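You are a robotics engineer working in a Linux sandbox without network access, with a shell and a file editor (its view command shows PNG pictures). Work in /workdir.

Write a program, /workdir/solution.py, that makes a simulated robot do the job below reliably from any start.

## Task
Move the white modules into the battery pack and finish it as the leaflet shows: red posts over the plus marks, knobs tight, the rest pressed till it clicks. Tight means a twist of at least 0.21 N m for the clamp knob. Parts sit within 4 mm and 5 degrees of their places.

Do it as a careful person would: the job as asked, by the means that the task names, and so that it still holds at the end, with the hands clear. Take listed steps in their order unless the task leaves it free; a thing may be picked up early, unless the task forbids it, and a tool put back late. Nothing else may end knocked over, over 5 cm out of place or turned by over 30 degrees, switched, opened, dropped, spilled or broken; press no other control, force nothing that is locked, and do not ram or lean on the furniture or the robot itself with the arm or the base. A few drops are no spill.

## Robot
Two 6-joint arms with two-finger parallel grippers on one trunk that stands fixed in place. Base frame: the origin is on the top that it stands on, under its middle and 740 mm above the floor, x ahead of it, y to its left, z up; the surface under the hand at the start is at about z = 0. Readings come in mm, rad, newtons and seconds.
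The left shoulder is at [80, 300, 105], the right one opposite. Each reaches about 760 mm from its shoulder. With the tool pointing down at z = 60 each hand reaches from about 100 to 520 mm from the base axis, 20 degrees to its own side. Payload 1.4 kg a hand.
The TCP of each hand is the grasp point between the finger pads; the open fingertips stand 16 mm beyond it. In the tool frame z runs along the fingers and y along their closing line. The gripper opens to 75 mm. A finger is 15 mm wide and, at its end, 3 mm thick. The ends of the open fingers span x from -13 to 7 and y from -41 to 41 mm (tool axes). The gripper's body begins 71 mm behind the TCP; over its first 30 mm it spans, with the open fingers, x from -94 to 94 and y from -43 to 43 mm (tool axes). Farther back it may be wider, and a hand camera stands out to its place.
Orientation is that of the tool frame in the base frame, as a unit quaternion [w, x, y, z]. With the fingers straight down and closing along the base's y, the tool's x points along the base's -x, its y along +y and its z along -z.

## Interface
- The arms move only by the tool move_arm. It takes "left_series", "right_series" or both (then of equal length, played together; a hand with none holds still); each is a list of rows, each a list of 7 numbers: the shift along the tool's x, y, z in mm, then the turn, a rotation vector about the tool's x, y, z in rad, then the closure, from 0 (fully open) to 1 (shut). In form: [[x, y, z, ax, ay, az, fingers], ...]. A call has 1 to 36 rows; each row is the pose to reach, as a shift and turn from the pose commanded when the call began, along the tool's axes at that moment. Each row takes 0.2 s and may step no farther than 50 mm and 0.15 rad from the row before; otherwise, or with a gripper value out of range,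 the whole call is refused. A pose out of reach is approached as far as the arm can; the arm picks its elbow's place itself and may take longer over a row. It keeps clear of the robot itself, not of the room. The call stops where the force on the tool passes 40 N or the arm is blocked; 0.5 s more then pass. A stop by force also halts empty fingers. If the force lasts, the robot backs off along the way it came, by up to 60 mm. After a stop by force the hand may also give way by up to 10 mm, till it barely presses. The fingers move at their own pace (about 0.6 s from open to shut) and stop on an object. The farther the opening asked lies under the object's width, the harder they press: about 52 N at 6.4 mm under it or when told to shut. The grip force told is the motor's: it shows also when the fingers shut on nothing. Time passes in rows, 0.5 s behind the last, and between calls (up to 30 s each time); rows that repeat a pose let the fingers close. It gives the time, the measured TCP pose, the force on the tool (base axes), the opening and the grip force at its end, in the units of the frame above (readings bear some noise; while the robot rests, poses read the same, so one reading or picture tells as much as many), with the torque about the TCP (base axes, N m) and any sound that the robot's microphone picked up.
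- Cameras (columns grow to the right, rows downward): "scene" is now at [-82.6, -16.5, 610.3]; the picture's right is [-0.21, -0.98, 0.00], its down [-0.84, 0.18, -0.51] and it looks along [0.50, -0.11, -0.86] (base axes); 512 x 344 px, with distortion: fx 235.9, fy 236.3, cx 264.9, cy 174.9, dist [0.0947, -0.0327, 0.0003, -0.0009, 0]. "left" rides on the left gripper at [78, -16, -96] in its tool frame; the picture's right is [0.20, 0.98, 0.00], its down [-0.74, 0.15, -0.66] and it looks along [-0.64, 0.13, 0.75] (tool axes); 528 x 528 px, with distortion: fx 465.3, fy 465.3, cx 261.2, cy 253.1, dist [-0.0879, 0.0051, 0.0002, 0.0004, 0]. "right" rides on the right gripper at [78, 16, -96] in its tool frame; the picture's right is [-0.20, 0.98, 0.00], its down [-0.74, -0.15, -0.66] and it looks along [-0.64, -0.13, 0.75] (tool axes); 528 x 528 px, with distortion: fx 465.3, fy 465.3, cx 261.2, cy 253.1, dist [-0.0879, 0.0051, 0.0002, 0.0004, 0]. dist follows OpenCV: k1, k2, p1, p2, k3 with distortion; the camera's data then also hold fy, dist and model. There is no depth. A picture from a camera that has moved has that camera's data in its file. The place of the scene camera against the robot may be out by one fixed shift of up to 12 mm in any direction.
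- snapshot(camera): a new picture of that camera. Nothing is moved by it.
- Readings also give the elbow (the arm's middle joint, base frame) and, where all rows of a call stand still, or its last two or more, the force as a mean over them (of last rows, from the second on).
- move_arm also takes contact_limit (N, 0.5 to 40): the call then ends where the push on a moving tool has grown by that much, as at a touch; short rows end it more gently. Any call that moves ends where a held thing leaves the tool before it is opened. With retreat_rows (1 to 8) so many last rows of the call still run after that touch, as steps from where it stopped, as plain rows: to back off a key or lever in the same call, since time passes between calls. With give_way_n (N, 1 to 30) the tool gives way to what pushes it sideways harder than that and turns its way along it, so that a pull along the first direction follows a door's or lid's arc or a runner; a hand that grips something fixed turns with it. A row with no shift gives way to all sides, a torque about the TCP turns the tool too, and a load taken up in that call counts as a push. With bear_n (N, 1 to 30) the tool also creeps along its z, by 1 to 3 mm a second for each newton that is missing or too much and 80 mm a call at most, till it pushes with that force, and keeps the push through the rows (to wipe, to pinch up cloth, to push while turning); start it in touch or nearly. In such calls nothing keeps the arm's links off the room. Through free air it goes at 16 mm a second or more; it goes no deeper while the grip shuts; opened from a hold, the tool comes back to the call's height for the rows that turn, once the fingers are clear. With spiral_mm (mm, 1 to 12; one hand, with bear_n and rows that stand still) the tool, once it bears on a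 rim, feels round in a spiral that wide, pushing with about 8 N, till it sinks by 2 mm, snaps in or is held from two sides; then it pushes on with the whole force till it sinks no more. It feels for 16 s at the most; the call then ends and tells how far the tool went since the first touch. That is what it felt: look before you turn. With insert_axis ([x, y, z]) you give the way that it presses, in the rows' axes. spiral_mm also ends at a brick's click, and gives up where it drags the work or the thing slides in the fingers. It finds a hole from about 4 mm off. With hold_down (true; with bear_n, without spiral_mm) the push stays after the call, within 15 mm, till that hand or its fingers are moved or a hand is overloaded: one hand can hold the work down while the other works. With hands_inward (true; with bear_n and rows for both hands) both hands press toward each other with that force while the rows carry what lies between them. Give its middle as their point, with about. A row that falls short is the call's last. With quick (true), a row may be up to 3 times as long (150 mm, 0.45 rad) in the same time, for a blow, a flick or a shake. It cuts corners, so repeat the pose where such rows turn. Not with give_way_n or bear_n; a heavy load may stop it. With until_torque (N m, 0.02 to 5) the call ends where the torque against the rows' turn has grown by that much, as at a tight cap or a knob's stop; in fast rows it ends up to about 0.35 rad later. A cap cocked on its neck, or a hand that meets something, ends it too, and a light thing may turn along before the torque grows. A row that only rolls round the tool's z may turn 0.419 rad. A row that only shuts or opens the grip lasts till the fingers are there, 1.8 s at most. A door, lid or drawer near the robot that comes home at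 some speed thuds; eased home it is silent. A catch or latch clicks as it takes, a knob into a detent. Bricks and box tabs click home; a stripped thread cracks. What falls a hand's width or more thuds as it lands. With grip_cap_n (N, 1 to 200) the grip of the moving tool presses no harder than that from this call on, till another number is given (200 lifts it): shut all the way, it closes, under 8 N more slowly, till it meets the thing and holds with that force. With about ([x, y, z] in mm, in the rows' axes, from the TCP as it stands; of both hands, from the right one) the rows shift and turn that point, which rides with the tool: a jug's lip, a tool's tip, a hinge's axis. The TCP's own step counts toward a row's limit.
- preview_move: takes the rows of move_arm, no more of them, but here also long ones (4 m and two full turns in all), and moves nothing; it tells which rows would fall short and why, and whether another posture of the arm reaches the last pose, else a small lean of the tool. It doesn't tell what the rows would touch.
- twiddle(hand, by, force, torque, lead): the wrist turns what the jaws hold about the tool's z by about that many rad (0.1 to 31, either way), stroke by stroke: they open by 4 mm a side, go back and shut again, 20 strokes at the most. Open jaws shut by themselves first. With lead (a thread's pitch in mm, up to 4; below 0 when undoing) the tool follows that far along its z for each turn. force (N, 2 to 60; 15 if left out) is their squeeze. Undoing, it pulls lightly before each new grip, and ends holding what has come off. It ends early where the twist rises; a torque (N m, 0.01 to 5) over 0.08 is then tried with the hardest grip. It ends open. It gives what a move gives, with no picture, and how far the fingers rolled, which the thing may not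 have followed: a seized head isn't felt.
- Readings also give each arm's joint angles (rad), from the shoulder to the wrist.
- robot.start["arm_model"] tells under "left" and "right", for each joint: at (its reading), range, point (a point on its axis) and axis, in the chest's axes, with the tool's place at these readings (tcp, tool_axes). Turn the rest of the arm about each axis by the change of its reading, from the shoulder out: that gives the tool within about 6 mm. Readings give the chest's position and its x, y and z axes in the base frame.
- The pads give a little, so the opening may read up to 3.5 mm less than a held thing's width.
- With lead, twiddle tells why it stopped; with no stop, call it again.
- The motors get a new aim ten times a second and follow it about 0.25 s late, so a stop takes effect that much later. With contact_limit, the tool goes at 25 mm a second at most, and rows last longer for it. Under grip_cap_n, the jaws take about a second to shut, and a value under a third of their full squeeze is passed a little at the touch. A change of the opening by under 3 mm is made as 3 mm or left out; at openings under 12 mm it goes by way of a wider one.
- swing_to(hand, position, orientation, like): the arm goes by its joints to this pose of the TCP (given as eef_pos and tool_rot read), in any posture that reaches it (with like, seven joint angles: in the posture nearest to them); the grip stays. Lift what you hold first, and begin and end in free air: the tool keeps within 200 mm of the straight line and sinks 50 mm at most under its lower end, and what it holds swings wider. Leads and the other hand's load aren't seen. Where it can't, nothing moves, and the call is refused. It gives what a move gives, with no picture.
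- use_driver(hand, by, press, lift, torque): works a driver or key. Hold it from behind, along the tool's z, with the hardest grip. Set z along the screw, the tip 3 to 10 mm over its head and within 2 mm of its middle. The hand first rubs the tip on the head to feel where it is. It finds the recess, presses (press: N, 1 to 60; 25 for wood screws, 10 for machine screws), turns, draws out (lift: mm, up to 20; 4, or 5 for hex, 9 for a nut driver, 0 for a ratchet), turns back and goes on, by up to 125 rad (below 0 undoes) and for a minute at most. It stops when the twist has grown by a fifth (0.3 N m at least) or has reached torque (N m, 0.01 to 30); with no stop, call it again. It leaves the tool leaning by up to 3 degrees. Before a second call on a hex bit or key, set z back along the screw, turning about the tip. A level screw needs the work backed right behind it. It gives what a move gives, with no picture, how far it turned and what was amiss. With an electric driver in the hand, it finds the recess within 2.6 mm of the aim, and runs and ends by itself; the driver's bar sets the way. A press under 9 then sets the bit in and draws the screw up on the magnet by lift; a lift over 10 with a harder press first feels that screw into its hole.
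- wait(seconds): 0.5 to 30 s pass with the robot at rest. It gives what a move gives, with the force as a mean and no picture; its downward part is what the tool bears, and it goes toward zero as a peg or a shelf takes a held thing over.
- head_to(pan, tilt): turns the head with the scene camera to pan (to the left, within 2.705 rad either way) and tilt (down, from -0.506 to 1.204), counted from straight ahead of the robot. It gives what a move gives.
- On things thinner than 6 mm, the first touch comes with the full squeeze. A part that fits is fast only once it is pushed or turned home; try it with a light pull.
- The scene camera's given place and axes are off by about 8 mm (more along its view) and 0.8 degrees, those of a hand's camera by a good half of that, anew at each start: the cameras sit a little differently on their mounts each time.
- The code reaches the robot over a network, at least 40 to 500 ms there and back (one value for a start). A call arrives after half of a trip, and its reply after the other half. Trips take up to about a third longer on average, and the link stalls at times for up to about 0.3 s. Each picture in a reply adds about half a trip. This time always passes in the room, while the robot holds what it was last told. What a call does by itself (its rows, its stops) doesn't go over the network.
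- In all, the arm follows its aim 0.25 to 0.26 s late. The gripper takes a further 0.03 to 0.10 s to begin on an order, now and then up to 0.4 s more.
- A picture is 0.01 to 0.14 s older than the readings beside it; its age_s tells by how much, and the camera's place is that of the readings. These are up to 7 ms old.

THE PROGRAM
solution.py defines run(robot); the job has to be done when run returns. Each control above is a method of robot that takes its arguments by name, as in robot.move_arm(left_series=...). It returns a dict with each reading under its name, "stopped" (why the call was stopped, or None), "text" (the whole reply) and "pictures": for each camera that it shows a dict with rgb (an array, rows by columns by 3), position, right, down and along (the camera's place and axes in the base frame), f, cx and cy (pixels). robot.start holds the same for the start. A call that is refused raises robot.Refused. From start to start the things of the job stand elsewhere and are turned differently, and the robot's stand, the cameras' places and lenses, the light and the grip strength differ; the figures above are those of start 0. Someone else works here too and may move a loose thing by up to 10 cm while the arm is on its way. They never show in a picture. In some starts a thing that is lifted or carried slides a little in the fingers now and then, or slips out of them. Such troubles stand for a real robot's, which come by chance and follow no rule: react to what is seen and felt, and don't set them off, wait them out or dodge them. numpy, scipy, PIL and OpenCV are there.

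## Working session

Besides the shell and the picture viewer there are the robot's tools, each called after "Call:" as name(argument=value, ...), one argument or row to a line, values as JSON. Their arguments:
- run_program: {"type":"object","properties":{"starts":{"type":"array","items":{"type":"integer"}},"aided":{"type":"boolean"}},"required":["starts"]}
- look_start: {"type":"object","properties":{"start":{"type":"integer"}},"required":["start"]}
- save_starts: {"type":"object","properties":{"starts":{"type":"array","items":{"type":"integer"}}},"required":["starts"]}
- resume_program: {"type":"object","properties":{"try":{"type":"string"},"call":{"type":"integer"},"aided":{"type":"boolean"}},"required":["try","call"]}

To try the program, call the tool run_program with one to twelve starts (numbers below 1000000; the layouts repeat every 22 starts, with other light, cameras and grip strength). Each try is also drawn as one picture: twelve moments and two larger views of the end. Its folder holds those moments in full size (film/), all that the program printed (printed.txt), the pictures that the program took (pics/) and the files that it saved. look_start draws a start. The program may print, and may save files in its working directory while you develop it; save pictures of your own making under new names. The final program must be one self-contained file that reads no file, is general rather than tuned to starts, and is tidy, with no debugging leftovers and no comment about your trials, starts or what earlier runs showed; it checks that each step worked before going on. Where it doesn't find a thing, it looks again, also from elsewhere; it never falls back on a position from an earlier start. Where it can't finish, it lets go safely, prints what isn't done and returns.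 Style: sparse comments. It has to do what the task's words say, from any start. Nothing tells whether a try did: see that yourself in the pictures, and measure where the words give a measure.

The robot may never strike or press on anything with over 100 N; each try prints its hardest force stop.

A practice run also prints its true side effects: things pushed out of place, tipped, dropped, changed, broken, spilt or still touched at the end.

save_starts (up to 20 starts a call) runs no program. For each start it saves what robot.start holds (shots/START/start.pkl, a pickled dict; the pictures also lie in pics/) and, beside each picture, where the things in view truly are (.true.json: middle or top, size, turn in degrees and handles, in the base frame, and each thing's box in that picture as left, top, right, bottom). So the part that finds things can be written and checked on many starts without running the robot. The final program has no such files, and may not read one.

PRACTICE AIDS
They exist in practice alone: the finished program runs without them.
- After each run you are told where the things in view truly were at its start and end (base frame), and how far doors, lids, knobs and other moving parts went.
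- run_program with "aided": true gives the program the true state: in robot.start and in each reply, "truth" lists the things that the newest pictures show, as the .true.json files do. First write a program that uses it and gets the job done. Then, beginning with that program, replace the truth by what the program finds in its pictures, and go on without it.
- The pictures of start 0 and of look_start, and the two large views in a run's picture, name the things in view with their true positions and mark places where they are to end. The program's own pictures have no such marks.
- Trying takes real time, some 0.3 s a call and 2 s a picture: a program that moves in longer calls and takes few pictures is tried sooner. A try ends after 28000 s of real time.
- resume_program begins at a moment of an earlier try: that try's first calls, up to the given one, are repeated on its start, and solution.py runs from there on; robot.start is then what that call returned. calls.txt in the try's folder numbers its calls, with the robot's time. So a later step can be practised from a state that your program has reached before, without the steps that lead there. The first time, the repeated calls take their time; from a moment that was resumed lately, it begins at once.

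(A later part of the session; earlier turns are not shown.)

```bash
cd /workdir; ls; wc -l src/*; cat mk.sh; cat cfg.json; ls runs | tail -20
```

```text
__pycache__
bound.pkl
bound2.pkl
cfg.json
colours.pkl
crop.py
dev.py
devw.py
e1.py
e2.py
ed.py
exp1.py
exp2.py
exp3.py
fitgeo.py
fits
fitshow.py
kin.pkl
kin0.py
mk.sh
mkfits.py
mont.py
mounts.pkl
o1.txt
o2.txt
parts0.py
pics
plot.py
pv.py
rp.py
runs
s0.txt
s1.txt
session.pkl
shots
show.py
sim.py
solution.py
src
src_v29
src_v33
src_v36
start0
t1.py
t10.py
t11.py
t12.py
t13.py
t14.py
t15.py
t16.py
t17.py
t18.py
t2.py
t20.py
t21.py
t22.py
t23.py
t24.py
t25.py
t26.py
t27.py
t28.py
t29.py
t3.py
t30.py
t31.py
t32.py
t33.py
t34.py
t35.py
t36.py
t37.py
t38.py
t39.py
t4.py
t40.py
t41.py
t42.py
t43.py
t44.py
t45.py
t46.py
t47.py
t48.py
t49.py
t5.py
t50.py
t51.py
t52.py
t53.py
t54.py
t6.py
t60.py
t61.py
t62.py
t63.py
t64.py
t65.py
t66.py
t67.py
t68.py
t69.py
t7.py
t70.py
t71.py
t72.py
t73.py
t8.py
t9.py
v
x_explore_old.py
   220 src/a_base.py
   169 src/b_shapes.py
   246 src/c_models.py
   192 src/d_view.py
   289 src/e_world.py
   352 src/f_find.py
   207 src/g_arm.py
   343 src/h_plan.py
   131 src/i_cell.py
   235 src/j_job.py
   317 src/k_work.py
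    87 src/x_log.py
    20 src/x_run.py
  2808 total
#!/bin/sh
cat /workdir/src/[a-w]_*.py /workdir/src/x_log.py /workdir/src/x_run.py > /workdir/solution.py && python -m py_compile /workdir/solution.py
{"drops":{"module":0.5,"cooling spacer":0.4,"clamp frame":0.9,"clamp knob":0.8,"busbar link":0.7,"red cap":0.9,"black cap":0.9,"cell monitor":0.7,"service plug":0.7},"most":2}
034_start51
034_start52
034_start53
035_start45
035_start57
035_start59
035_start62
035_start68
035_start80
036_start101
036_start103
036_start89
036_start93
036_start94
036_start98
037_start10
037_start26
037_start30
037_start38
x027_start39
```

```bash
cd /workdir; cat src/a_base.py src/b_shapes.py src/c_models.py
```

```text
import contextlib
import functools
import itertools
import math
import numpy as np
import cv2
from scipy.spatial import ConvexHull
from scipy.spatial.transform import Rotation

HANDS = ("left", "right")
SIDE = {"left": 1.0, "right": -1.0}
DEG = math.pi / 180


def rot(v):
    return cv2.Rodrigues(np.asarray(v, float).reshape(3, 1))[0]


def rotvec(R):
    return Rotation.from_matrix(R).as_rotvec()


def rx(a):
    c, s = math.cos(a), math.sin(a)
    return np.array([[1, 0, 0], [0, c, -s], [0, s, c]])


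def ry(a):
    c, s = math.cos(a), math.sin(a)
    return np.array([[c, 0, s], [0, 1, 0], [-s, 0, c]])


def rz(a):
    c, s = math.cos(a), math.sin(a)
    return np.array([[c, -s, 0], [s, c, 0], [0, 0, 1]])


def pose(p=(0, 0, 0), R=None):
    T = np.eye(4)
    T[:3, 3] = p
    if R is not None:
        T[:3, :3] = R
    return T


def flat(x, y, yaw, z=0.0):
    return pose((x, y, z), rz(yaw))


def inv(T):
    return pose(-T[:3, :3].T @ T[:3, 3], T[:3, :3].T)


def apply(T, P):
    return np.asarray(P, float) @ T[:3, :3].T + T[:3, 3]


def shifted(T, d):
    return pose(T[:3, 3] + d, T[:3, :3])


def yaw_of(T):
    return math.atan2(T[1, 0] - T[0, 1], T[0, 0] + T[1, 1])


def wrap(a, period=2 * math.pi):
    return (a + period / 2) % period - period / 2


def unit(v):
    v = np.asarray(v, float)
    return v / (np.linalg.norm(v) + 1e-12)


def angle_between(A, B):
    return math.acos(min(1.0, max(-1.0, (np.trace(A[:3, :3].T @ B[:3, :3]) - 1) / 2)))


def blend(A, B, s):
    return pose(A[:3, 3] + s * (B[:3, 3] - A[:3, 3]), A[:3, :3] @ rot(s * rotvec(A[:3, :3].T @ B[:3, :3])))


def cross_matrix(v):
    return np.array([[0, -v[2], v[1]], [v[2], 0, -v[0]], [-v[1], v[0], 0]])


def nudged(T, d):
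    """T shifted by d[:3] and turned about its own origin by d[3:], both in the outer frame's axes."""
    return pose(T[:3, 3] + d[:3], rot(d[3:]) @ T[:3, :3])


def difference(A, B):
    return np.concatenate([A[:3, 3] - B[:3, 3], rotvec(A[:3, :3] @ B[:3, :3].T)])


def lever(r):
    """Carries a shift and turn over to a point r farther on."""
    M = np.eye(6)
    M[:3, 3:] = -cross_matrix(r)
    return M


def both_turned(R):
    return np.kron(np.eye(2), R[:3, :3])


def spread(shift, turn):
    return np.concatenate([np.broadcast_to(shift, 3), np.broadcast_to(turn, 3) * DEG])


def from_quat(q):
    return Rotation.from_quat([q[1], q[2], q[3], q[0]]).as_matrix()


def to_quat(R):
    x, y, z, w = Rotation.from_matrix(R).as_quat()
    return [float(w), float(x), float(y), float(z)]


# Arm kinematics. Joints: pan, shoulder, elbow, wrist pitch, wrist yaw, roll; signs as for the right arm.

UPPER, FORE, FORE_BEND, WRIST = 264.0, math.hypot(245, 60), math.atan2(60, 245), 74.0
TOOL = np.array([44.0, 0.0, 166.3])
JOINTS = ((2, (0, 0, 105)), (1, (20, 0, 0)), (1, (0, 0, UPPER)), (1, (-60, 0, 245)), (0, (0, 0, WRIST)), (2, (0, 0, 0)))
Q_LOW = np.array([-2.58, -1.535, 0.035, -1.535, -1.535, -2.059])
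Q_HIGH = np.array([2.58, 2.059, 3.054, 1.535, 1.535, 2.059])
LEAST_ELBOW = 0.435
LINK_MASSES = ((1, (0, 0, 132), 1.47), (2, (-54, 0, 121), 0.98), (3, (-40, 0, 55), 0.47), (4, (0, 0, 35), 0.4),
               (5, (5, 0, 85), 0.65))


def arm_foot(hand):
    return np.array([60.0, 300.0 * SIDE[hand], 0.0])


def joints_of(hand, read):
    s = -SIDE[hand]
    return np.array([s * read[0], read[1], read[3], read[4], s * (read[5] - math.pi / 2), s * read[6]])


def joints_as_read(hand, q):
    s = -SIDE[hand]
    return [float(v) for v in (s * q[0], q[1], 0, q[2], q[3], s * q[4] + math.pi / 2, s * q[5])]


def chain(hand, q):
    """The frames of the six joints and of the tool, for one posture or many."""
    frames, T, c, s = [], pose(arm_foot(hand)), np.cos(q), np.sin(q)
    for k, (axis, origin) in enumerate(JOINTS):
        i, j = (axis + 1) % 3, (axis + 2) % 3
        step = np.zeros(c.shape[:-1] + (4, 4)) + pose(origin)
        step[..., i, i] = step[..., j, j] = c[..., k]
        step[..., j, i], step[..., i, j] = s[..., k], -s[..., k]
        T = T @ step
        frames.append(T)
    return frames + [T @ pose(TOOL)]


def fk(hand, q):
    return chain(hand, q)[-1]


def jacobian(frames):
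    axes = np.array([F[:3, axis] for F, (axis, _) in zip(frames, JOINTS)])
    return np.hstack([np.cross(axes, frames[-1][:3, 3] - np.array([F[:3, 3] for F in frames[:6]])), axes]).T


def torque_of(frames, point, force):
    """The joint torques (N m) of a force on the tool."""
    return jacobian(frames).T @ np.concatenate([force, np.cross(point - frames[-1][:3, 3], force)]) / 1000


def own_weight(frames):
    J, torque = jacobian(frames), np.zeros(6)
    for k, centre, mass in LINK_MASSES:
        r, f = apply(frames[k], centre) - frames[-1][:3, 3], -9.81e-3 * mass
        torque[:k + 1] += f * (J[2] + r[1] * J[3] - r[0] * J[4])[:k + 1]
    return torque


def ik(hand, T, offset=0.0):
    """Joint angles, less an offset, for tool poses, and how far (rad) they stay inside the arm's limits."""
    R = T[..., :3, :3]
    x, y, z = np.moveaxis(T[..., :3, 3] - R @ TOOL - arm_foot(hand), -1, 0)
    pan = np.arctan2(y, x)
    c, s = np.cos(pan)[..., None], np.sin(pan)[..., None]
    ahead, aside = c * R[..., 0, :] + s * R[..., 1, :], c * R[..., 1, :] - s * R[..., 0, :]
    pitch = np.arctan2(ahead[..., 2], R[..., 2, 2]) % (2 * math.pi)
    r, h = np.hypot(x, y) - 20 - WRIST * np.sin(pitch), z - 105 - WRIST * np.cos(pitch)
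    span = (r * r + h * h - UPPER ** 2 - FORE ** 2) / (2 * UPPER * FORE)
    bend = np.arccos(np.clip(span, -1, 1))
    shoulder = np.arctan2(r, h) - np.arctan2(FORE * np.sin(bend), UPPER + FORE * np.cos(bend))
    elbow = bend + FORE_BEND
    q = np.stack([pan, shoulder, elbow, pitch - shoulder - elbow, -np.arcsin(np.clip(aside[..., 2], -1, 1)),
                  np.arctan2(aside[..., 0], aside[..., 1])], -1) - offset
    stretch = 0.5 * (bend - 0.3) - np.maximum(span - 1, 0)
    return q, np.minimum(np.minimum(q - Q_LOW, Q_HIGH - q).min(-1), stretch)


def within_limits(q, spare=0.0):
    return np.clip(q, np.where(np.arange(6) == 2, LEAST_ELBOW, Q_LOW) + spare, Q_HIGH - spare)


def reach(hand, T):
    """Joint angles for a tool pose; where it is out of reach, the tool leans so that its fingers still get there."""
    q, weights = ik(hand, T)[0], np.repeat([1.0, 50.0], 3)
    for _ in range(0 if np.array_equal(q, within_limits(q, 0.02)) else 8):
        free, q = np.ones(6, bool), within_limits(q, 0.02)
        frames = chain(hand, q)
        for _ in range(3):
            J = weights[:, None] * jacobian(frames) * free
            step = np.linalg.solve(J.T @ J + 100 * np.eye(6), J.T @ (weights * difference(T, frames[-1])))
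            free &= np.abs(within_limits(q + 1e-3 * step, 0.02) - q) > 5e-4 * np.abs(step)
        q = q + np.clip(step, -0.15, 0.15)
    return within_limits(q, 0.02)


def down(yaw, lean=0.0):
    """Tool axes for fingers pointing down, the camera behind them looking toward yaw, the tips leaning that way."""
    return rz(yaw) @ ry(math.pi - lean)


# Shapes: unions of convex solids, each lofted through rings of corners.

# name: hue (deg), its half width, least and most saturation, least and most brightness (the table's is 1)
COLOURS = {
    "any": (0, 180, 0, 9, 0, 9),
    "table": (141, 10, 0.21, 0.46, 0.3, 1.7),
    "sky": (158, 8, 0.62, 2.5, 0.55, 2.0),
    "orange": (-41, 13, 0.55, 2.5, 0.4, 1.9),
    "red": (3, 10, 0.5, 2.5, 0.4, 1.6),
    "green": (-159, 17, 0.48, 2.5, 0.25, 1.4),
    "brass": (-78, 10, 0.38, 1.2, 0.45, 1.9),
    "copper": (-36, 14, 0.28, 1.0, 0.35, 1.9),
    "white": (0, 180, 0, 0.09, 0.65, 3.0),
    "paper": (0, 180, 0, 0.17, 0.9, 3.0),
    "steel": (0, 180, 0, 0.08, 0.65, 3.0),
    "shiny": (0, 180, 0, 0.18, 0.25, 3.0),
    "dark": (0, 180, 0, 0.17, 0.0, 0.75),
}
COLOUR_NAMES = list(COLOURS)
ANY, TABLE = 0, 1
METALS = [COLOUR_NAMES.index(name) for name in ("brass", "copper")]
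SHADE = np.array([{"dark": -1, "white": 1, "steel": 1}.get(name, 0) for name in COLOURS])


class Solid:
    def __init__(self, rings, colour, rims=True, ribs=True, edges=True, bulk=True):
        """rims, ribs: whether the creases along and across the rings show; bulk: whether things can run into it."""
        rings = np.asarray(rings, float)
        m, n = rings.shape[:2]
        self.corners = rings.reshape(-1, 3)
        self.colour, self.bulk = COLOUR_NAMES.index(colour), bulk
        k = np.arange(n)
        nxt = (k + 1) % n
        sides = np.cross(rings[1:, nxt] - rings[:-1], rings[1:] - rings[:-1, nxt]).reshape(-1, 3)
        ends = [np.cross(r, r[nxt]).sum(0) for r in (rings[0], rings[-1])]
        normals = np.vstack([sides, ends])
        normals /= np.linalg.norm(normals, axis=1, keepdims=True)
        on = np.vstack([rings[:-1].reshape(-1, 3), rings[0, 0], rings[-1, 0]])
        normals *= np.sign(np.sum(normals * (on - self.corners.mean(0)), axis=1, keepdims=True))
        self.planes = np.column_stack([normals, np.sum(normals * on, axis=1)])
        low, top, rows = (m - 1) * n, (m - 1) * n + 1, []
        thin = np.linalg.norm(rings[-1, 0] - rings[0, 0]) < 0.2
        for j in range(m - 1 if thin else 0, m):
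            rows += [(j * n + i, j * n + nxt[i], (j - 1) * n + i if j else low, j * n + i if j < m - 1 else top, rims)
                     for i in k]
        for j in range(0 if thin else m - 1):
            rows += [(j * n + i, (j + 1) * n + i, j * n + (i - 1) % n, j * n + i, ribs) for i in k]
        self.wires = np.array(rows, int)[:, :2]
        self.edges = np.array(rows if edges else [], int).reshape(-1, 5)

    def moved(self, T):
        self.corners = apply(T, self.corners)
        normals = self.planes[:, :3] @ T[:3, :3].T
        self.planes = np.column_stack([normals, self.planes[:, 3] + normals @ T[:3, 3]])
        return self


def oblong(x0, x1, y0, y1, z, cut=0.0):
    if cut:
        return [(x0 + cut, y0, z), (x1 - cut, y0, z), (x1, y0 + cut, z), (x1, y1 - cut, z),
                (x1 - cut, y1, z), (x0 + cut, y1, z), (x0, y1 - cut, z), (x0, y0 + cut, z)]
    return [(x0, y0, z), (x1, y0, z), (x1, y1, z), (x0, y1, z)]


def box(x, y, hx, hy, z0, z1, colour, bevel=0.0, **kw):
    rings = [oblong(x - hx, x + hx, y - hy, y + hy, z) for z in (z0, z1 - bevel)]
    if bevel:
        rings.append(oblong(x - hx + bevel, x + hx - bevel, y - hy + bevel, y + hy - bevel, z1))
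    return Solid(rings, colour, **kw)


def pillow(x, y, hx, hy, z0, z1, colour, radius, **kw):
    c = 0.586 * radius
    rings = [oblong(x - hx + i, x + hx - i, y - hy + i, y + hy - i, z, c - 0.586 * i)
             for z, i in ((z0, c), (z0 + c, 0), (z1 - c, 0), (z1, c))]
    return Solid(rings, colour, rims=False, ribs=False, **kw)


def turned(x, y, profile, colour, n=16, **kw):
    a = np.arange(n) * 2 * math.pi / n
    grow = 1.0 if n < 12 else 2 / (1 + math.cos(math.pi / n))
    rings = [np.column_stack([x + grow * r * np.cos(a), y + grow * r * np.sin(a), z + 0 * a]) for r, z in profile]
    return Solid(rings, colour, **{"ribs": False, **kw})


def mark(x, y, hx, hy, z, colour):
    return box(x, y, hx, hy, z - 0.05, z + 0.05, colour, bulk=False)


def dot(x, y, r, z, colour):
    return turned(x, y, ((r, z - 0.05), (r, z + 0.05)), colour, bulk=False)


def socket(x, y, hx, hy, wall, z0, z1, colour, bevel=1.5):
    walls = []
    for s in (-1, 1):
        for outer, inner in (((x + s * hx, y, 0, hy), (-s * wall, 0)), ((x, y + s * hy, hx, 0), (0, -s * wall))):
            cx, cy, ax, ay = outer
            rings = []
            for z, part in ((z0, 1.0), (z1 - bevel, 1.0), (z1, 1 - bevel / wall)):
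                xs = sorted((cx - ax, cx + ax + part * inner[0]))
                ys = sorted((cy - ay, cy + ay + part * inner[1]))
                rings.append(oblong(*xs, *ys, z))
            walls.append(Solid(rings, colour))
    return walls


class Shape:
    def __init__(self, solids):
        self.solids = solids
        corner_at = np.cumsum([0] + [len(s.corners) for s in solids])
        face_at = np.cumsum([0] + [len(s.planes) for s in solids])
        self.corners = np.vstack([s.corners for s in solids])
        self.planes = np.vstack([s.planes for s in solids])
        self.solid_of_face = np.repeat(np.arange(len(solids)), np.diff(face_at))
        self.edges = np.vstack([s.edges + (c, c, f, f, 0) for s, c, f in zip(solids, corner_at, face_at)])
        self.colours = np.array([s.colour for s in solids])
        self.low, self.high = self.corners.min(0), self.corners.max(0)
        self.middle = (self.low + self.high) / 2
        self.radius = float(np.linalg.norm(self.corners - self.middle, axis=1).max())
        self.hull = self.corners[ConvexHull(self.corners).vertices]

    def cast(self, eye, rays):
        """For rays from eye (shape's frame): the inverse depth of the first hit, 0 for a miss, and its solid."""
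        den = self.planes[:, 3] - self.planes[:, :3] @ eye
        den[np.abs(den) < 1e-3] = 1e-3
        slopes = (self.planes[:, :3] / den[:, None]).astype(np.float32)
        rays = rays.astype(np.float32)
        front = den < 0
        ids, first = np.unique(self.solid_of_face[front], return_index=True)
        back = ~front & np.isin(self.solid_of_face, ids)
        if not len(ids):
            return np.zeros(len(rays)), np.zeros(len(rays), int)
        enter = np.minimum.reduceat(slopes[front] @ rays.T, first)
        leave = np.maximum.reduceat(slopes[back] @ rays.T, np.unique(self.solid_of_face[back], return_index=True)[1])
        enter[enter < np.maximum(leave, 0)] = 0
        best = enter.argmax(0)
        return enter[best, np.arange(len(rays))], ids[best]

    def body(self):
        """Points along the edges of the bulky solids, these solids' planes, and where each solid's planes begin."""
        solids, points = [s for s in self.solids if s.bulk], []
        for solid in solids:
            for a, b in solid.corners[solid.wires]:
                points.append(np.linspace(a, b, int(np.linalg.norm(b - a) / 7) + 2))
        points = np.vstack(points)
        points = points[np.unique(np.round(points / 1.5), axis=0, return_index=True)[1]]
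        return points, np.vstack([s.planes for s in solids]), np.cumsum([0] + [len(s.planes) for s in solids[:-1]])

    def distance(self, P, most):
        """At most the distance from the nearest of these points; below 0 for one inside."""
        P = P[np.all((P > self.low - most) & (P < self.high + most), axis=1)]
        if not len(P):
            return most
        _, planes, first = self.body
        return min(most, np.maximum.reduceat(planes[:, :3] @ P.T - planes[:, 3:], first).min())


def gap_between(a, A, b, B, most):
    if np.linalg.norm(apply(A, a.middle) - apply(B, b.middle)) > a.radius + b.radius + most:
        return most
    M = inv(A) @ B
    hull = apply(M, b.hull)
    if np.any(hull.min(0) > a.high + most) or np.any(hull.max(0) < a.low - most):
        return most
    return min(a.distance(apply(M, b.body[0]), most), b.distance(apply(inv(M), a.body[0]), most))


# The robot. A finger, in the tool's frame: height, least and greatest x, inner and outer face.

FINGER = ((16.0, -5.7, 6.0, 0.0, 2.9), (-11.4, -30.3, 6.2, 0.85, 7.7), (-52.0, -53.5, 6.3, 2.0, 24.5),
          (-71.0, -94.0, 8.0, 2.0, 25.0))
ARM_BOXES = ([(5, 46, 44, -105, 35)], [(0, 32, 38, -30, 295)], [(-25, 58, 40, -36, 110), (-55, 34, 34, 110, 278)],
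             [(0, 38, 38, -30, 105)], [(0, 36, 36, -30, 30)], [(0, 36, 36, 0, 70)], [(0, 98, 66, -125, -66), (-20, 30, 42, -66, 16)])
LINKS, BERTHS = ([Shape([box(x, 0, hx + more, hy + more, z0 - more, z1 + more, "any", edges=False) for x, hx, hy, z0, z1 in boxes])
                  for boxes in ARM_BOXES[:count]] for count, more in ((6, 0), (7, 20)))
TRUNK = Shape([turned(0, 0, ((58, 0), (58, 14)), "any", edges=False), box(0, 0, 36, 36, 0, 40, "any", edges=False),
               Solid([oblong(x - 26, x + 26, -26, 26, z) for x, z in ((0, 0), (-160, 560))], "any", edges=False)] +
              [box(60, y, 40, hy, 0, z, "any", edges=False) for y in (-300, 300) for hy, z in ((104, 5), (40, 60))])
CASING = Shape([box(-45, 0, 57, 54, -110, -65, "any"), box(35, 0, 30, 25, -135, -105, "any"),
                box(0, 0, 22, 40, -26, 2, "any").moved(pose((78, 0, -96), ry(-0.71)))])

# The room that the robot itself keeps clear: balls about the hand (centre, radius), and rods (ends, radius).
FINGER_BALLS = np.array([(3, 8, 12, 6), (-26, 9, -40, 16)], float)
HAND_BALLS = np.array([(x, s * y, z, r) for x, y, z, r in ((-9, 43, -52, 26), (-70, 42, -60, 28)) for s in (-1, 1)] +
                      [(-44, 0, -95, 38), (-45, 0, -135, 36), (-50, 0, -176, 43), (88, -19, -109, 17), (72, -14, -111, 18)], float)
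FIXED_RODS = [((32, 0, 33), (-248, 0, 557), 23), ((0, 0, 0), (-160, 0, 560), 26), ((-14, 0, -39), (1, 0, 29), 51)] + \
    [((64, y - 83, 35), (64, y + 83, 35), 35) for y in (-300, 300)]
SHOULDER_RODS = [((-3, 0, -7), (-3, 0, 37), 46), ((0, 0, 0), (0, 0, UPPER), 31)]
PARKED_RADIUS, WRIST_RADIUS = 60.0, 76.0


def finger_solids(gap):
    solids = []
    for s in (-1, 1):
        rings = [oblong(x0, x1, *sorted((s * (gap / 2 + i), s * (gap / 2 + o))), z) for z, x0, x1, i, o in FINGER]
        solids += [Solid(rings[k:k + 2], "dark", rims=False, ribs=False, edges=k < 2) for k in range(3)]
    return solids


@functools.lru_cache(32)
def fingers_shape(gap):
    return Shape(finger_solids(gap))


@functools.lru_cache(8)
def gripper_shape(gap):
    return Shape([box(-42, 0, 54, 75, -100, -63, "dark", edges=False)] + finger_solids(gap))


# The parts, upright, with the origin in the middle of the foot.

BAY, POST, STUD, FLOOR = 66.0, 43.0, 160.0, 10.0
BOTH = (-1, 1)


def ramp(x0, x1, y0, y1, z0, z1, bevel, inset, colour):
    rings = [oblong(x0, x1, y0, y1, z0), oblong(x0, x1, y0, y1, z1 - bevel),
             oblong(*(np.array([x0, x1, y0, y1]) + bevel * np.array(inset)), z1)]
    return Solid(rings, colour)


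def chassis_solids():
    solids = [box(0, -24, 175.6, 89.5, FLOOR - 0.1, FLOOR, "steel"), box(0, -24, 175, 89, 0, FLOOR - 0.2, "any", edges=False)]
    for s in BOTH:
        solids += [ramp(-146.0, 146.0, 58.5, 65.5, FLOOR, 27.5, 2.0, (0, 0, 1, 0), "dark"),
                   ramp(139.7, 146.8, -58.5, 58.5, FLOOR, 38.0, 2.0, (1, 0, 0, 0), "dark"),
                   turned(STUD, 0, ((6, FLOOR), (6, 67)), "shiny"), turned(STUD, 0, ((3, 67), (3, 83), (2, 84)), "shiny")]
        solids += [ramp(k * BAY - 7.25, k * BAY + 7.25, 48.4, 59.0, FLOOR, 28.0, 2.5, (1, -1, 1, 0), "dark") for k in range(-2, 3)]
        solids += [mark((k - 1.5) * BAY, 36, 11, 2.75, FLOOR, "dark" if k % 2 else "red") for k in range(4)]
        solids += [mark((k - 1.5) * BAY, 36, 2.75, 11, FLOOR, "red") for k in (0, 2)]
        if s < 0:
            for solid in solids[2:]:
                solid.moved(flat(0, 0, math.pi))
    return solids + socket(-75, -94, 25.55, 9.57, 5, FLOOR, 21.2, "dark") + socket(75, -94, 20.55, 12.55, 5, FLOOR, 21.2, "orange")


def module_solids():
    solids = [Solid([oblong(-25 + i, 25 - i, -58 + i, 58 - i, z, 0.8) for z, i in ((0, 1.5), (5, 0.3))], "dark", False, False),
              pillow(0, 0, 25, 58, 4.5, 57, "white", 1.5)]
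    for s, colour in ((1, "red"), (-1, "dark")):
        solids += [mark(0, s * 43.3, 21, 11.2, 57, colour), turned(0, s * POST, ((9, 57), (9, 59.5)), colour, n=12),
                   turned(0, s * POST, ((4, 59.5), (4, 70.3), (2.5, 72)), "copper", n=12, rims=False)]
    return solids


def spacer_solids(ribbed=True):
    ribs = [box(0, k * 11.2, 6.7, 2.46, 0, 55.2, "dark", bulk=k % 2 == 0) for k in range(-4, 5) if ribbed]
    return [box(0, 0, 4.55 if ribbed else 6.7, 47.2, 0, 55.2, "dark"), box(0, 0, 6.7, 11, 55.2, 82.1, "dark", 1.5)] + ribs


def frame_solids():
    return [solid for s in BOTH for solid in (box(0, s * 21, 144, 6, 0, 8, "brass"), box(s * 160, 0, 16, 27, 0, 8, "brass"),
                                              dot(s * STUD, 0, 4.1, 8, "any"))]


def knob_solids():
    return [turned(0, 0, ((7.5, 0), (7.5, 16)), "any"), turned(0, 0, ((15.1, 16), (15.1, 30)), "sky", n=10), dot(0, 0, 3.45, 30, "any")]


def link_solids():
    return [pillow(0, 0, 44, 9.9, 0, 18, "orange", 1.3)] + \
        [dot(s * BAY / 2, 0, r, z, colour) for s in BOTH for r, z, colour in ((6.1, 18, "dark"), (5.4, 0, "any"))]


def cap_solids(colour):
    return [turned(0, 0, ((10, 0), (10, 19), (8, 21)), colour)]


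def monitor_solids():
    return [box(0, 0, 20, 4, 0, 11, "dark"), pillow(0, 0, 28.2, 10.9, 9.3, 49.2, "green", 2.2),
            mark(0, 31.2, 23, 8.2, 10.9, "shiny").moved(pose(R=rx(math.pi / 2)))]


def plug_solids():
    return [box(0, 0, 15, 7, 0, 11, "dark"), pillow(0, 0, 21.05, 12.9, 9.4, 27.4, "orange", 2.2), box(0, 0, 12, 5.7, 27, 41, "orange"),
            pillow(0, 0, 24, 8.4, 39.5, 53.7, "orange", 3.5)]


def stand_solids():
    return [box(0, 0, 84.2, 26, 0, 4, "steel")] + socket(-44, 0, 26.5, 10.5, 5, 4, 16, "steel") + \
        socket(44, 0, 21.6, 13.5, 5, 4, 16, "steel")


def rack_solids():
    return [box(0, 0, 105, 40, 0, 6, "steel")] + [box(k * 44 + s * 9.9, 0, 1.7, 30, 6, 21.6, "shiny") for k in range(-2, 3) for s in BOTH]


def rest_solids():
    return [box(s * 100, 0, 6, 36, 0, 14, "steel") for s in BOTH] + [box(0, 0, 100, 8, 0, 4, "steel")]


def leaflet_solids():
    return [Solid([oblong(-218, 218, -2, 170, 0), oblong(-218, 218, 105, 170, 280)], "any", edges=False)]


def lying(shape, R):
    """The pose in which a shape, turned by R, rests on the table with its middle over the origin."""
    middle = R @ shape.middle
    return pose((-middle[0], -middle[1], -(shape.corners @ R[2]).min()), R)


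class Grasp:
    """A pose of the tool in a part's frame. With a skew, the fingers come at entry and turn the part as they shut."""

    def __init__(self, T, width, cost=0.0, skew=0.0, axis=(0, 0, 1), overlap=25.0):
        self.T, self.width, self.cost = T, width, cost
        pads = pose(apply(T, (0, 0, 10)))
        self.entry = pads @ pose(R=rot(skew * np.array(axis))) @ inv(pads) @ T
        self.span = width / math.cos(skew) + overlap * abs(math.tan(skew))


def pinches(point, across, width, leans, toward=(0, 0, -1), cost=0.0):
    """Grasps that close along across, with the ends of the pads on point, coming in along toward, leant by these degrees."""
    grasps = []
    for y in (unit(across), -unit(across)):
        for lean in leans:
            z = rot(y * lean * DEG) @ toward
            grasps.append(Grasp(pose(point - 10 * z, np.column_stack([np.cross(y, z), y, z])), width, cost))
    return grasps


def fan(most, step):
    return np.arange(-most, most + step / 2, step)


def all_round(z, width, count, first, leans, y=0.0, cost=0.0):
    turns = (first + np.arange(count) / count) * math.pi
    return [g for a in turns for g in pinches((0, y, z), (math.cos(a), math.sin(a), 0), width, leans, cost=cost)]


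X, Y, Z = np.eye(3)


def frame_grasps():
    """Those near the middle, from which the camera sees a hole, cost least."""
    grasps = [g for x in fan(66, 22) for a in fan(32, 8) for g in pinches((x, 0, 7.3 + abs(a) / 12), Y, 54, [a], cost=abs(x) / 45)]
    for grasp in grasps:
        holes = apply(inv(grasp.T), [(s * STUD, 0, 8) for s in BOTH]) - (78, 0, -96)
        grasp.cost += 2.5 * (np.min(holes[:, 0] / holes[:, 2]) < -1.65)
    return grasps


def steep(points, across, width, least, most, toward=(0, 0, -1)):
    leans = np.outer(BOTH, np.arange(least, most + 1, 7)).ravel()
    return [g for point in points for g in pinches(point, across, width, leans, toward, 0.5)]


class Kind:
    def __init__(self, name, solids, count, colour, anchor, period, rests=((0, 0),), mass=0.0, grasps=(), makeshifts=(),
                 falls=(), rightings=(), handles=(), holes=()):
        """colour, anchor: a patch by which it is spotted; period: of its symmetry about z; rests: its turns about x and y;
        makeshifts, handles: grasps that only serve to carry it or to draw it to a better place;
        falls, rightings: its rests and grasps once it has fallen over; holes: where along x its foot takes a post."""
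        self.name, self.shape, self.count, self.mass = name, Shape(solids), count, mass
        self.colour, self.anchor, self.period, self.holes = colour, np.array(anchor, float), period * DEG, holes
        self.rests, self.falls = ([lying(self.shape, rx(a * DEG) @ ry(b * DEG)) for a, b in group] for group in (rests, falls))
        self.grasps, self.makeshifts, self.rightings, self.handles = (
            [g for g in group if gap_between(fingers_shape(round(g.width) + 2), g.T, self.shape, np.eye(4), 1) > -0.4]
            for group in (grasps, makeshifts, rightings, handles))

    def has_fallen(self, T):
        return all(T[2, :3] @ rest[2, :3] < 0.95 for rest in self.rests)


CHASSIS = Kind("chassis", chassis_solids(), 1, "orange", (75, -94, 20), 360)
MODULE = Kind("module", module_solids(), 4, "red", (0, 43, 57), 360, mass=0.42, grasps=pinches((0, 0, 41), X, 50, fan(50, 10)),
              makeshifts=[g for y in fan(40, 20) for g in pinches((0, y, 43), X, 50, fan(60, 10), cost=abs(y) / 30)],
              handles=[g for s in BOTH for g in all_round(68.5, 8, 12, 0, (-56, -48, -40, 40, 48, 56), s * POST, 3.0)],
              falls=((0, 90), (0, -90), (90, 0), (-90, 0)),
              rightings=[g for s in BOTH for y in fan(16, 16) for g in steep([(-10 * s, y, 28.5)], Z, 57, 0, 56, s * X)] +
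              steep([(0, y, 40) for y in fan(25, 25)], X, 50, 42, 70))
SPACER = Kind("cooling spacer", spacer_solids(), 5, "dark", (0, 0, 50), 180, mass=0.04,
              grasps=pinches((0, 0, 70), X, 13.4, fan(40, 10)), makeshifts=steep([(0, 0, 70)], X, 13.4, 50, 60),
              falls=((0, 90),), rightings=steep([(3 * s, 0, 70) for s in BOTH], Y, 22, 34, 104))
FRAME = Kind("clamp frame", frame_solids(), 1, "brass", (0, 0, 8), 180, mass=0.15, grasps=frame_grasps())
KNOB = Kind("clamp knob", knob_solids(), 2, "sky", (0, 0, 26), 36, mass=0.02, grasps=all_round(26, 28.7, 5, 0.1, fan(36, 12)),
            makeshifts=all_round(25, 28.7, 5, 0.1, (-54, -45, 45, 54)),
            falls=((0, 90), (0, 65), (0, 180)), rightings=steep([(0, 0, 23)], Y, 28.7, 41, 174))
LINK = Kind("busbar link", link_solids(), 3, "orange", (0, 0, 14), 180, mass=0.04, grasps=pinches((0, 0, 15), Y, 19.8, fan(40, 10)),
            makeshifts=[g for x in fan(32, 16) for g in pinches((x, 0, 14), Y, 19.8, fan(60, 10), cost=abs(x) / 40)],
            falls=((90, 0), (0, 90), (180, 0)), holes=(-BAY / 2, BAY / 2),
            rightings=[g for s in BOTH for g in steep([(0, -2 * s, 9)], Z, 18, 0, 56, s * Y)] +
            steep([(0, 0, 13)], Y, 19.8, 45, 60) + steep([(0, 0, 5)], Y, 19.8, 0, 56, Z))
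CAP_GRASPS = dict(mass=0.01, grasps=all_round(16, 20, 6, 0, fan(36, 12)), makeshifts=all_round(15, 20, 6, 0, (-52, -44, 44, 52)),
                  falls=((0, 90), (0, 180)), holes=(0,),
                  rightings=steep([(2 * s, 0, 14) for s in BOTH], Y, 20, 41, 104) + steep([(0, 0, 7)], Y, 20, 111, 180))
RED_CAP = Kind("red cap", cap_solids("red"), 1, "red", (0, 0, 14), 1, **CAP_GRASPS)
BLACK_CAP = Kind("black cap", cap_solids("dark"), 1, "dark", (0, 0, 12), 1, **CAP_GRASPS)
MONITOR = Kind("cell monitor", monitor_solids(), 1, "green", (0, 0, 30), 360, ((-90, 0), (90, 0), (0, 0)), mass=0.04,
               grasps=pinches((0, 0, 32), X, 56.4, fan(120, 6)) +
               [g for x in fan(16, 16) for g in pinches((x, 0, 41), Y, 21.8, fan(48, 8), cost=abs(x) / 12)],
               makeshifts=[g for s in BOTH for z in (20, 41) for g in pinches((0, -4 * s, z), X, 56.4, fan(60, 10), s * Y, 0.5)] +
               [g for s in BOTH for x in fan(12, 12) for g in pinches((x, -s, 24.6), Z, 49.2, fan(60, 10), s * Y, 1.0)],
               falls=((0, 90), (0, -90), (0, 180)),
               rightings=steep([(0, 0, 33)], Y, 21.8, 34, 174) + steep([(0, 0, 32)], X, 56.4, 126, 160))
PLUG = Kind("service plug", plug_solids(), 1, "orange", (0, 0, 30), 180, ((-100, 0), (0, 0)), mass=0.04,
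            grasps=pinches((0, 0, 20), X, 42.1, fan(120, 6)) + pinches((0, 0, 46.5), X, 47.5, fan(120, 6), cost=1.5) +
            pinches((0, 0, 46.5), Y, 16.8, fan(50, 10)) +
            [g for s in BOTH for y, z, width, cost in ((6, 22, 42.1, 0.3), (3.5, 46.5, 47.5, 1.0))
             for g in pinches((0, -y * s, z), X, width, fan(12, 2), rx(56 * DEG * s) @ -Z, cost)],
            makeshifts=[g for s in BOTH for g in pinches((0, -2 * s, 26.8), Z, 53.7, fan(60, 10), s * Y, 1.0) +
                        pinches((0, -3 * s, 19), X, 42.1, fan(70, 7), s * Y, 0.5)],
            falls=((0, 85), (0, 180)),
            rightings=steep([(0, 0, 21)], Y, 25.8, 34, 174) + steep([(0, 0, 20)], X, 42.1, 126, 160))
STAND = Kind("plug stand", stand_solids(), 1, "steel", (0, 0, 4), 360)
RACK = Kind("spacer rack", rack_solids(), 1, "steel", (0, 0, 6), 180)
SLOTS = [pose((k * 44, 0, 6)) for k in range(-2, 3)]
FULL_RACK = Kind("full rack", rack_solids() + [s.moved(T) for T in SLOTS for s in spacer_solids(False)], 1, "dark", (0, 0, 45), 180)
REST = Kind("frame rest", rest_solids(), 1, "steel", (0, 0, 6), 180)
LEAFLET = Kind("leaflet", leaflet_solids(), 1, "white", (0, 0, 0), 360)
KINDS = (CHASSIS, FRAME, MODULE, LINK, PLUG, MONITOR, STAND, KNOB, RED_CAP, FULL_RACK, RACK, SPACER, REST, BLACK_CAP, LEAFLET)
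```

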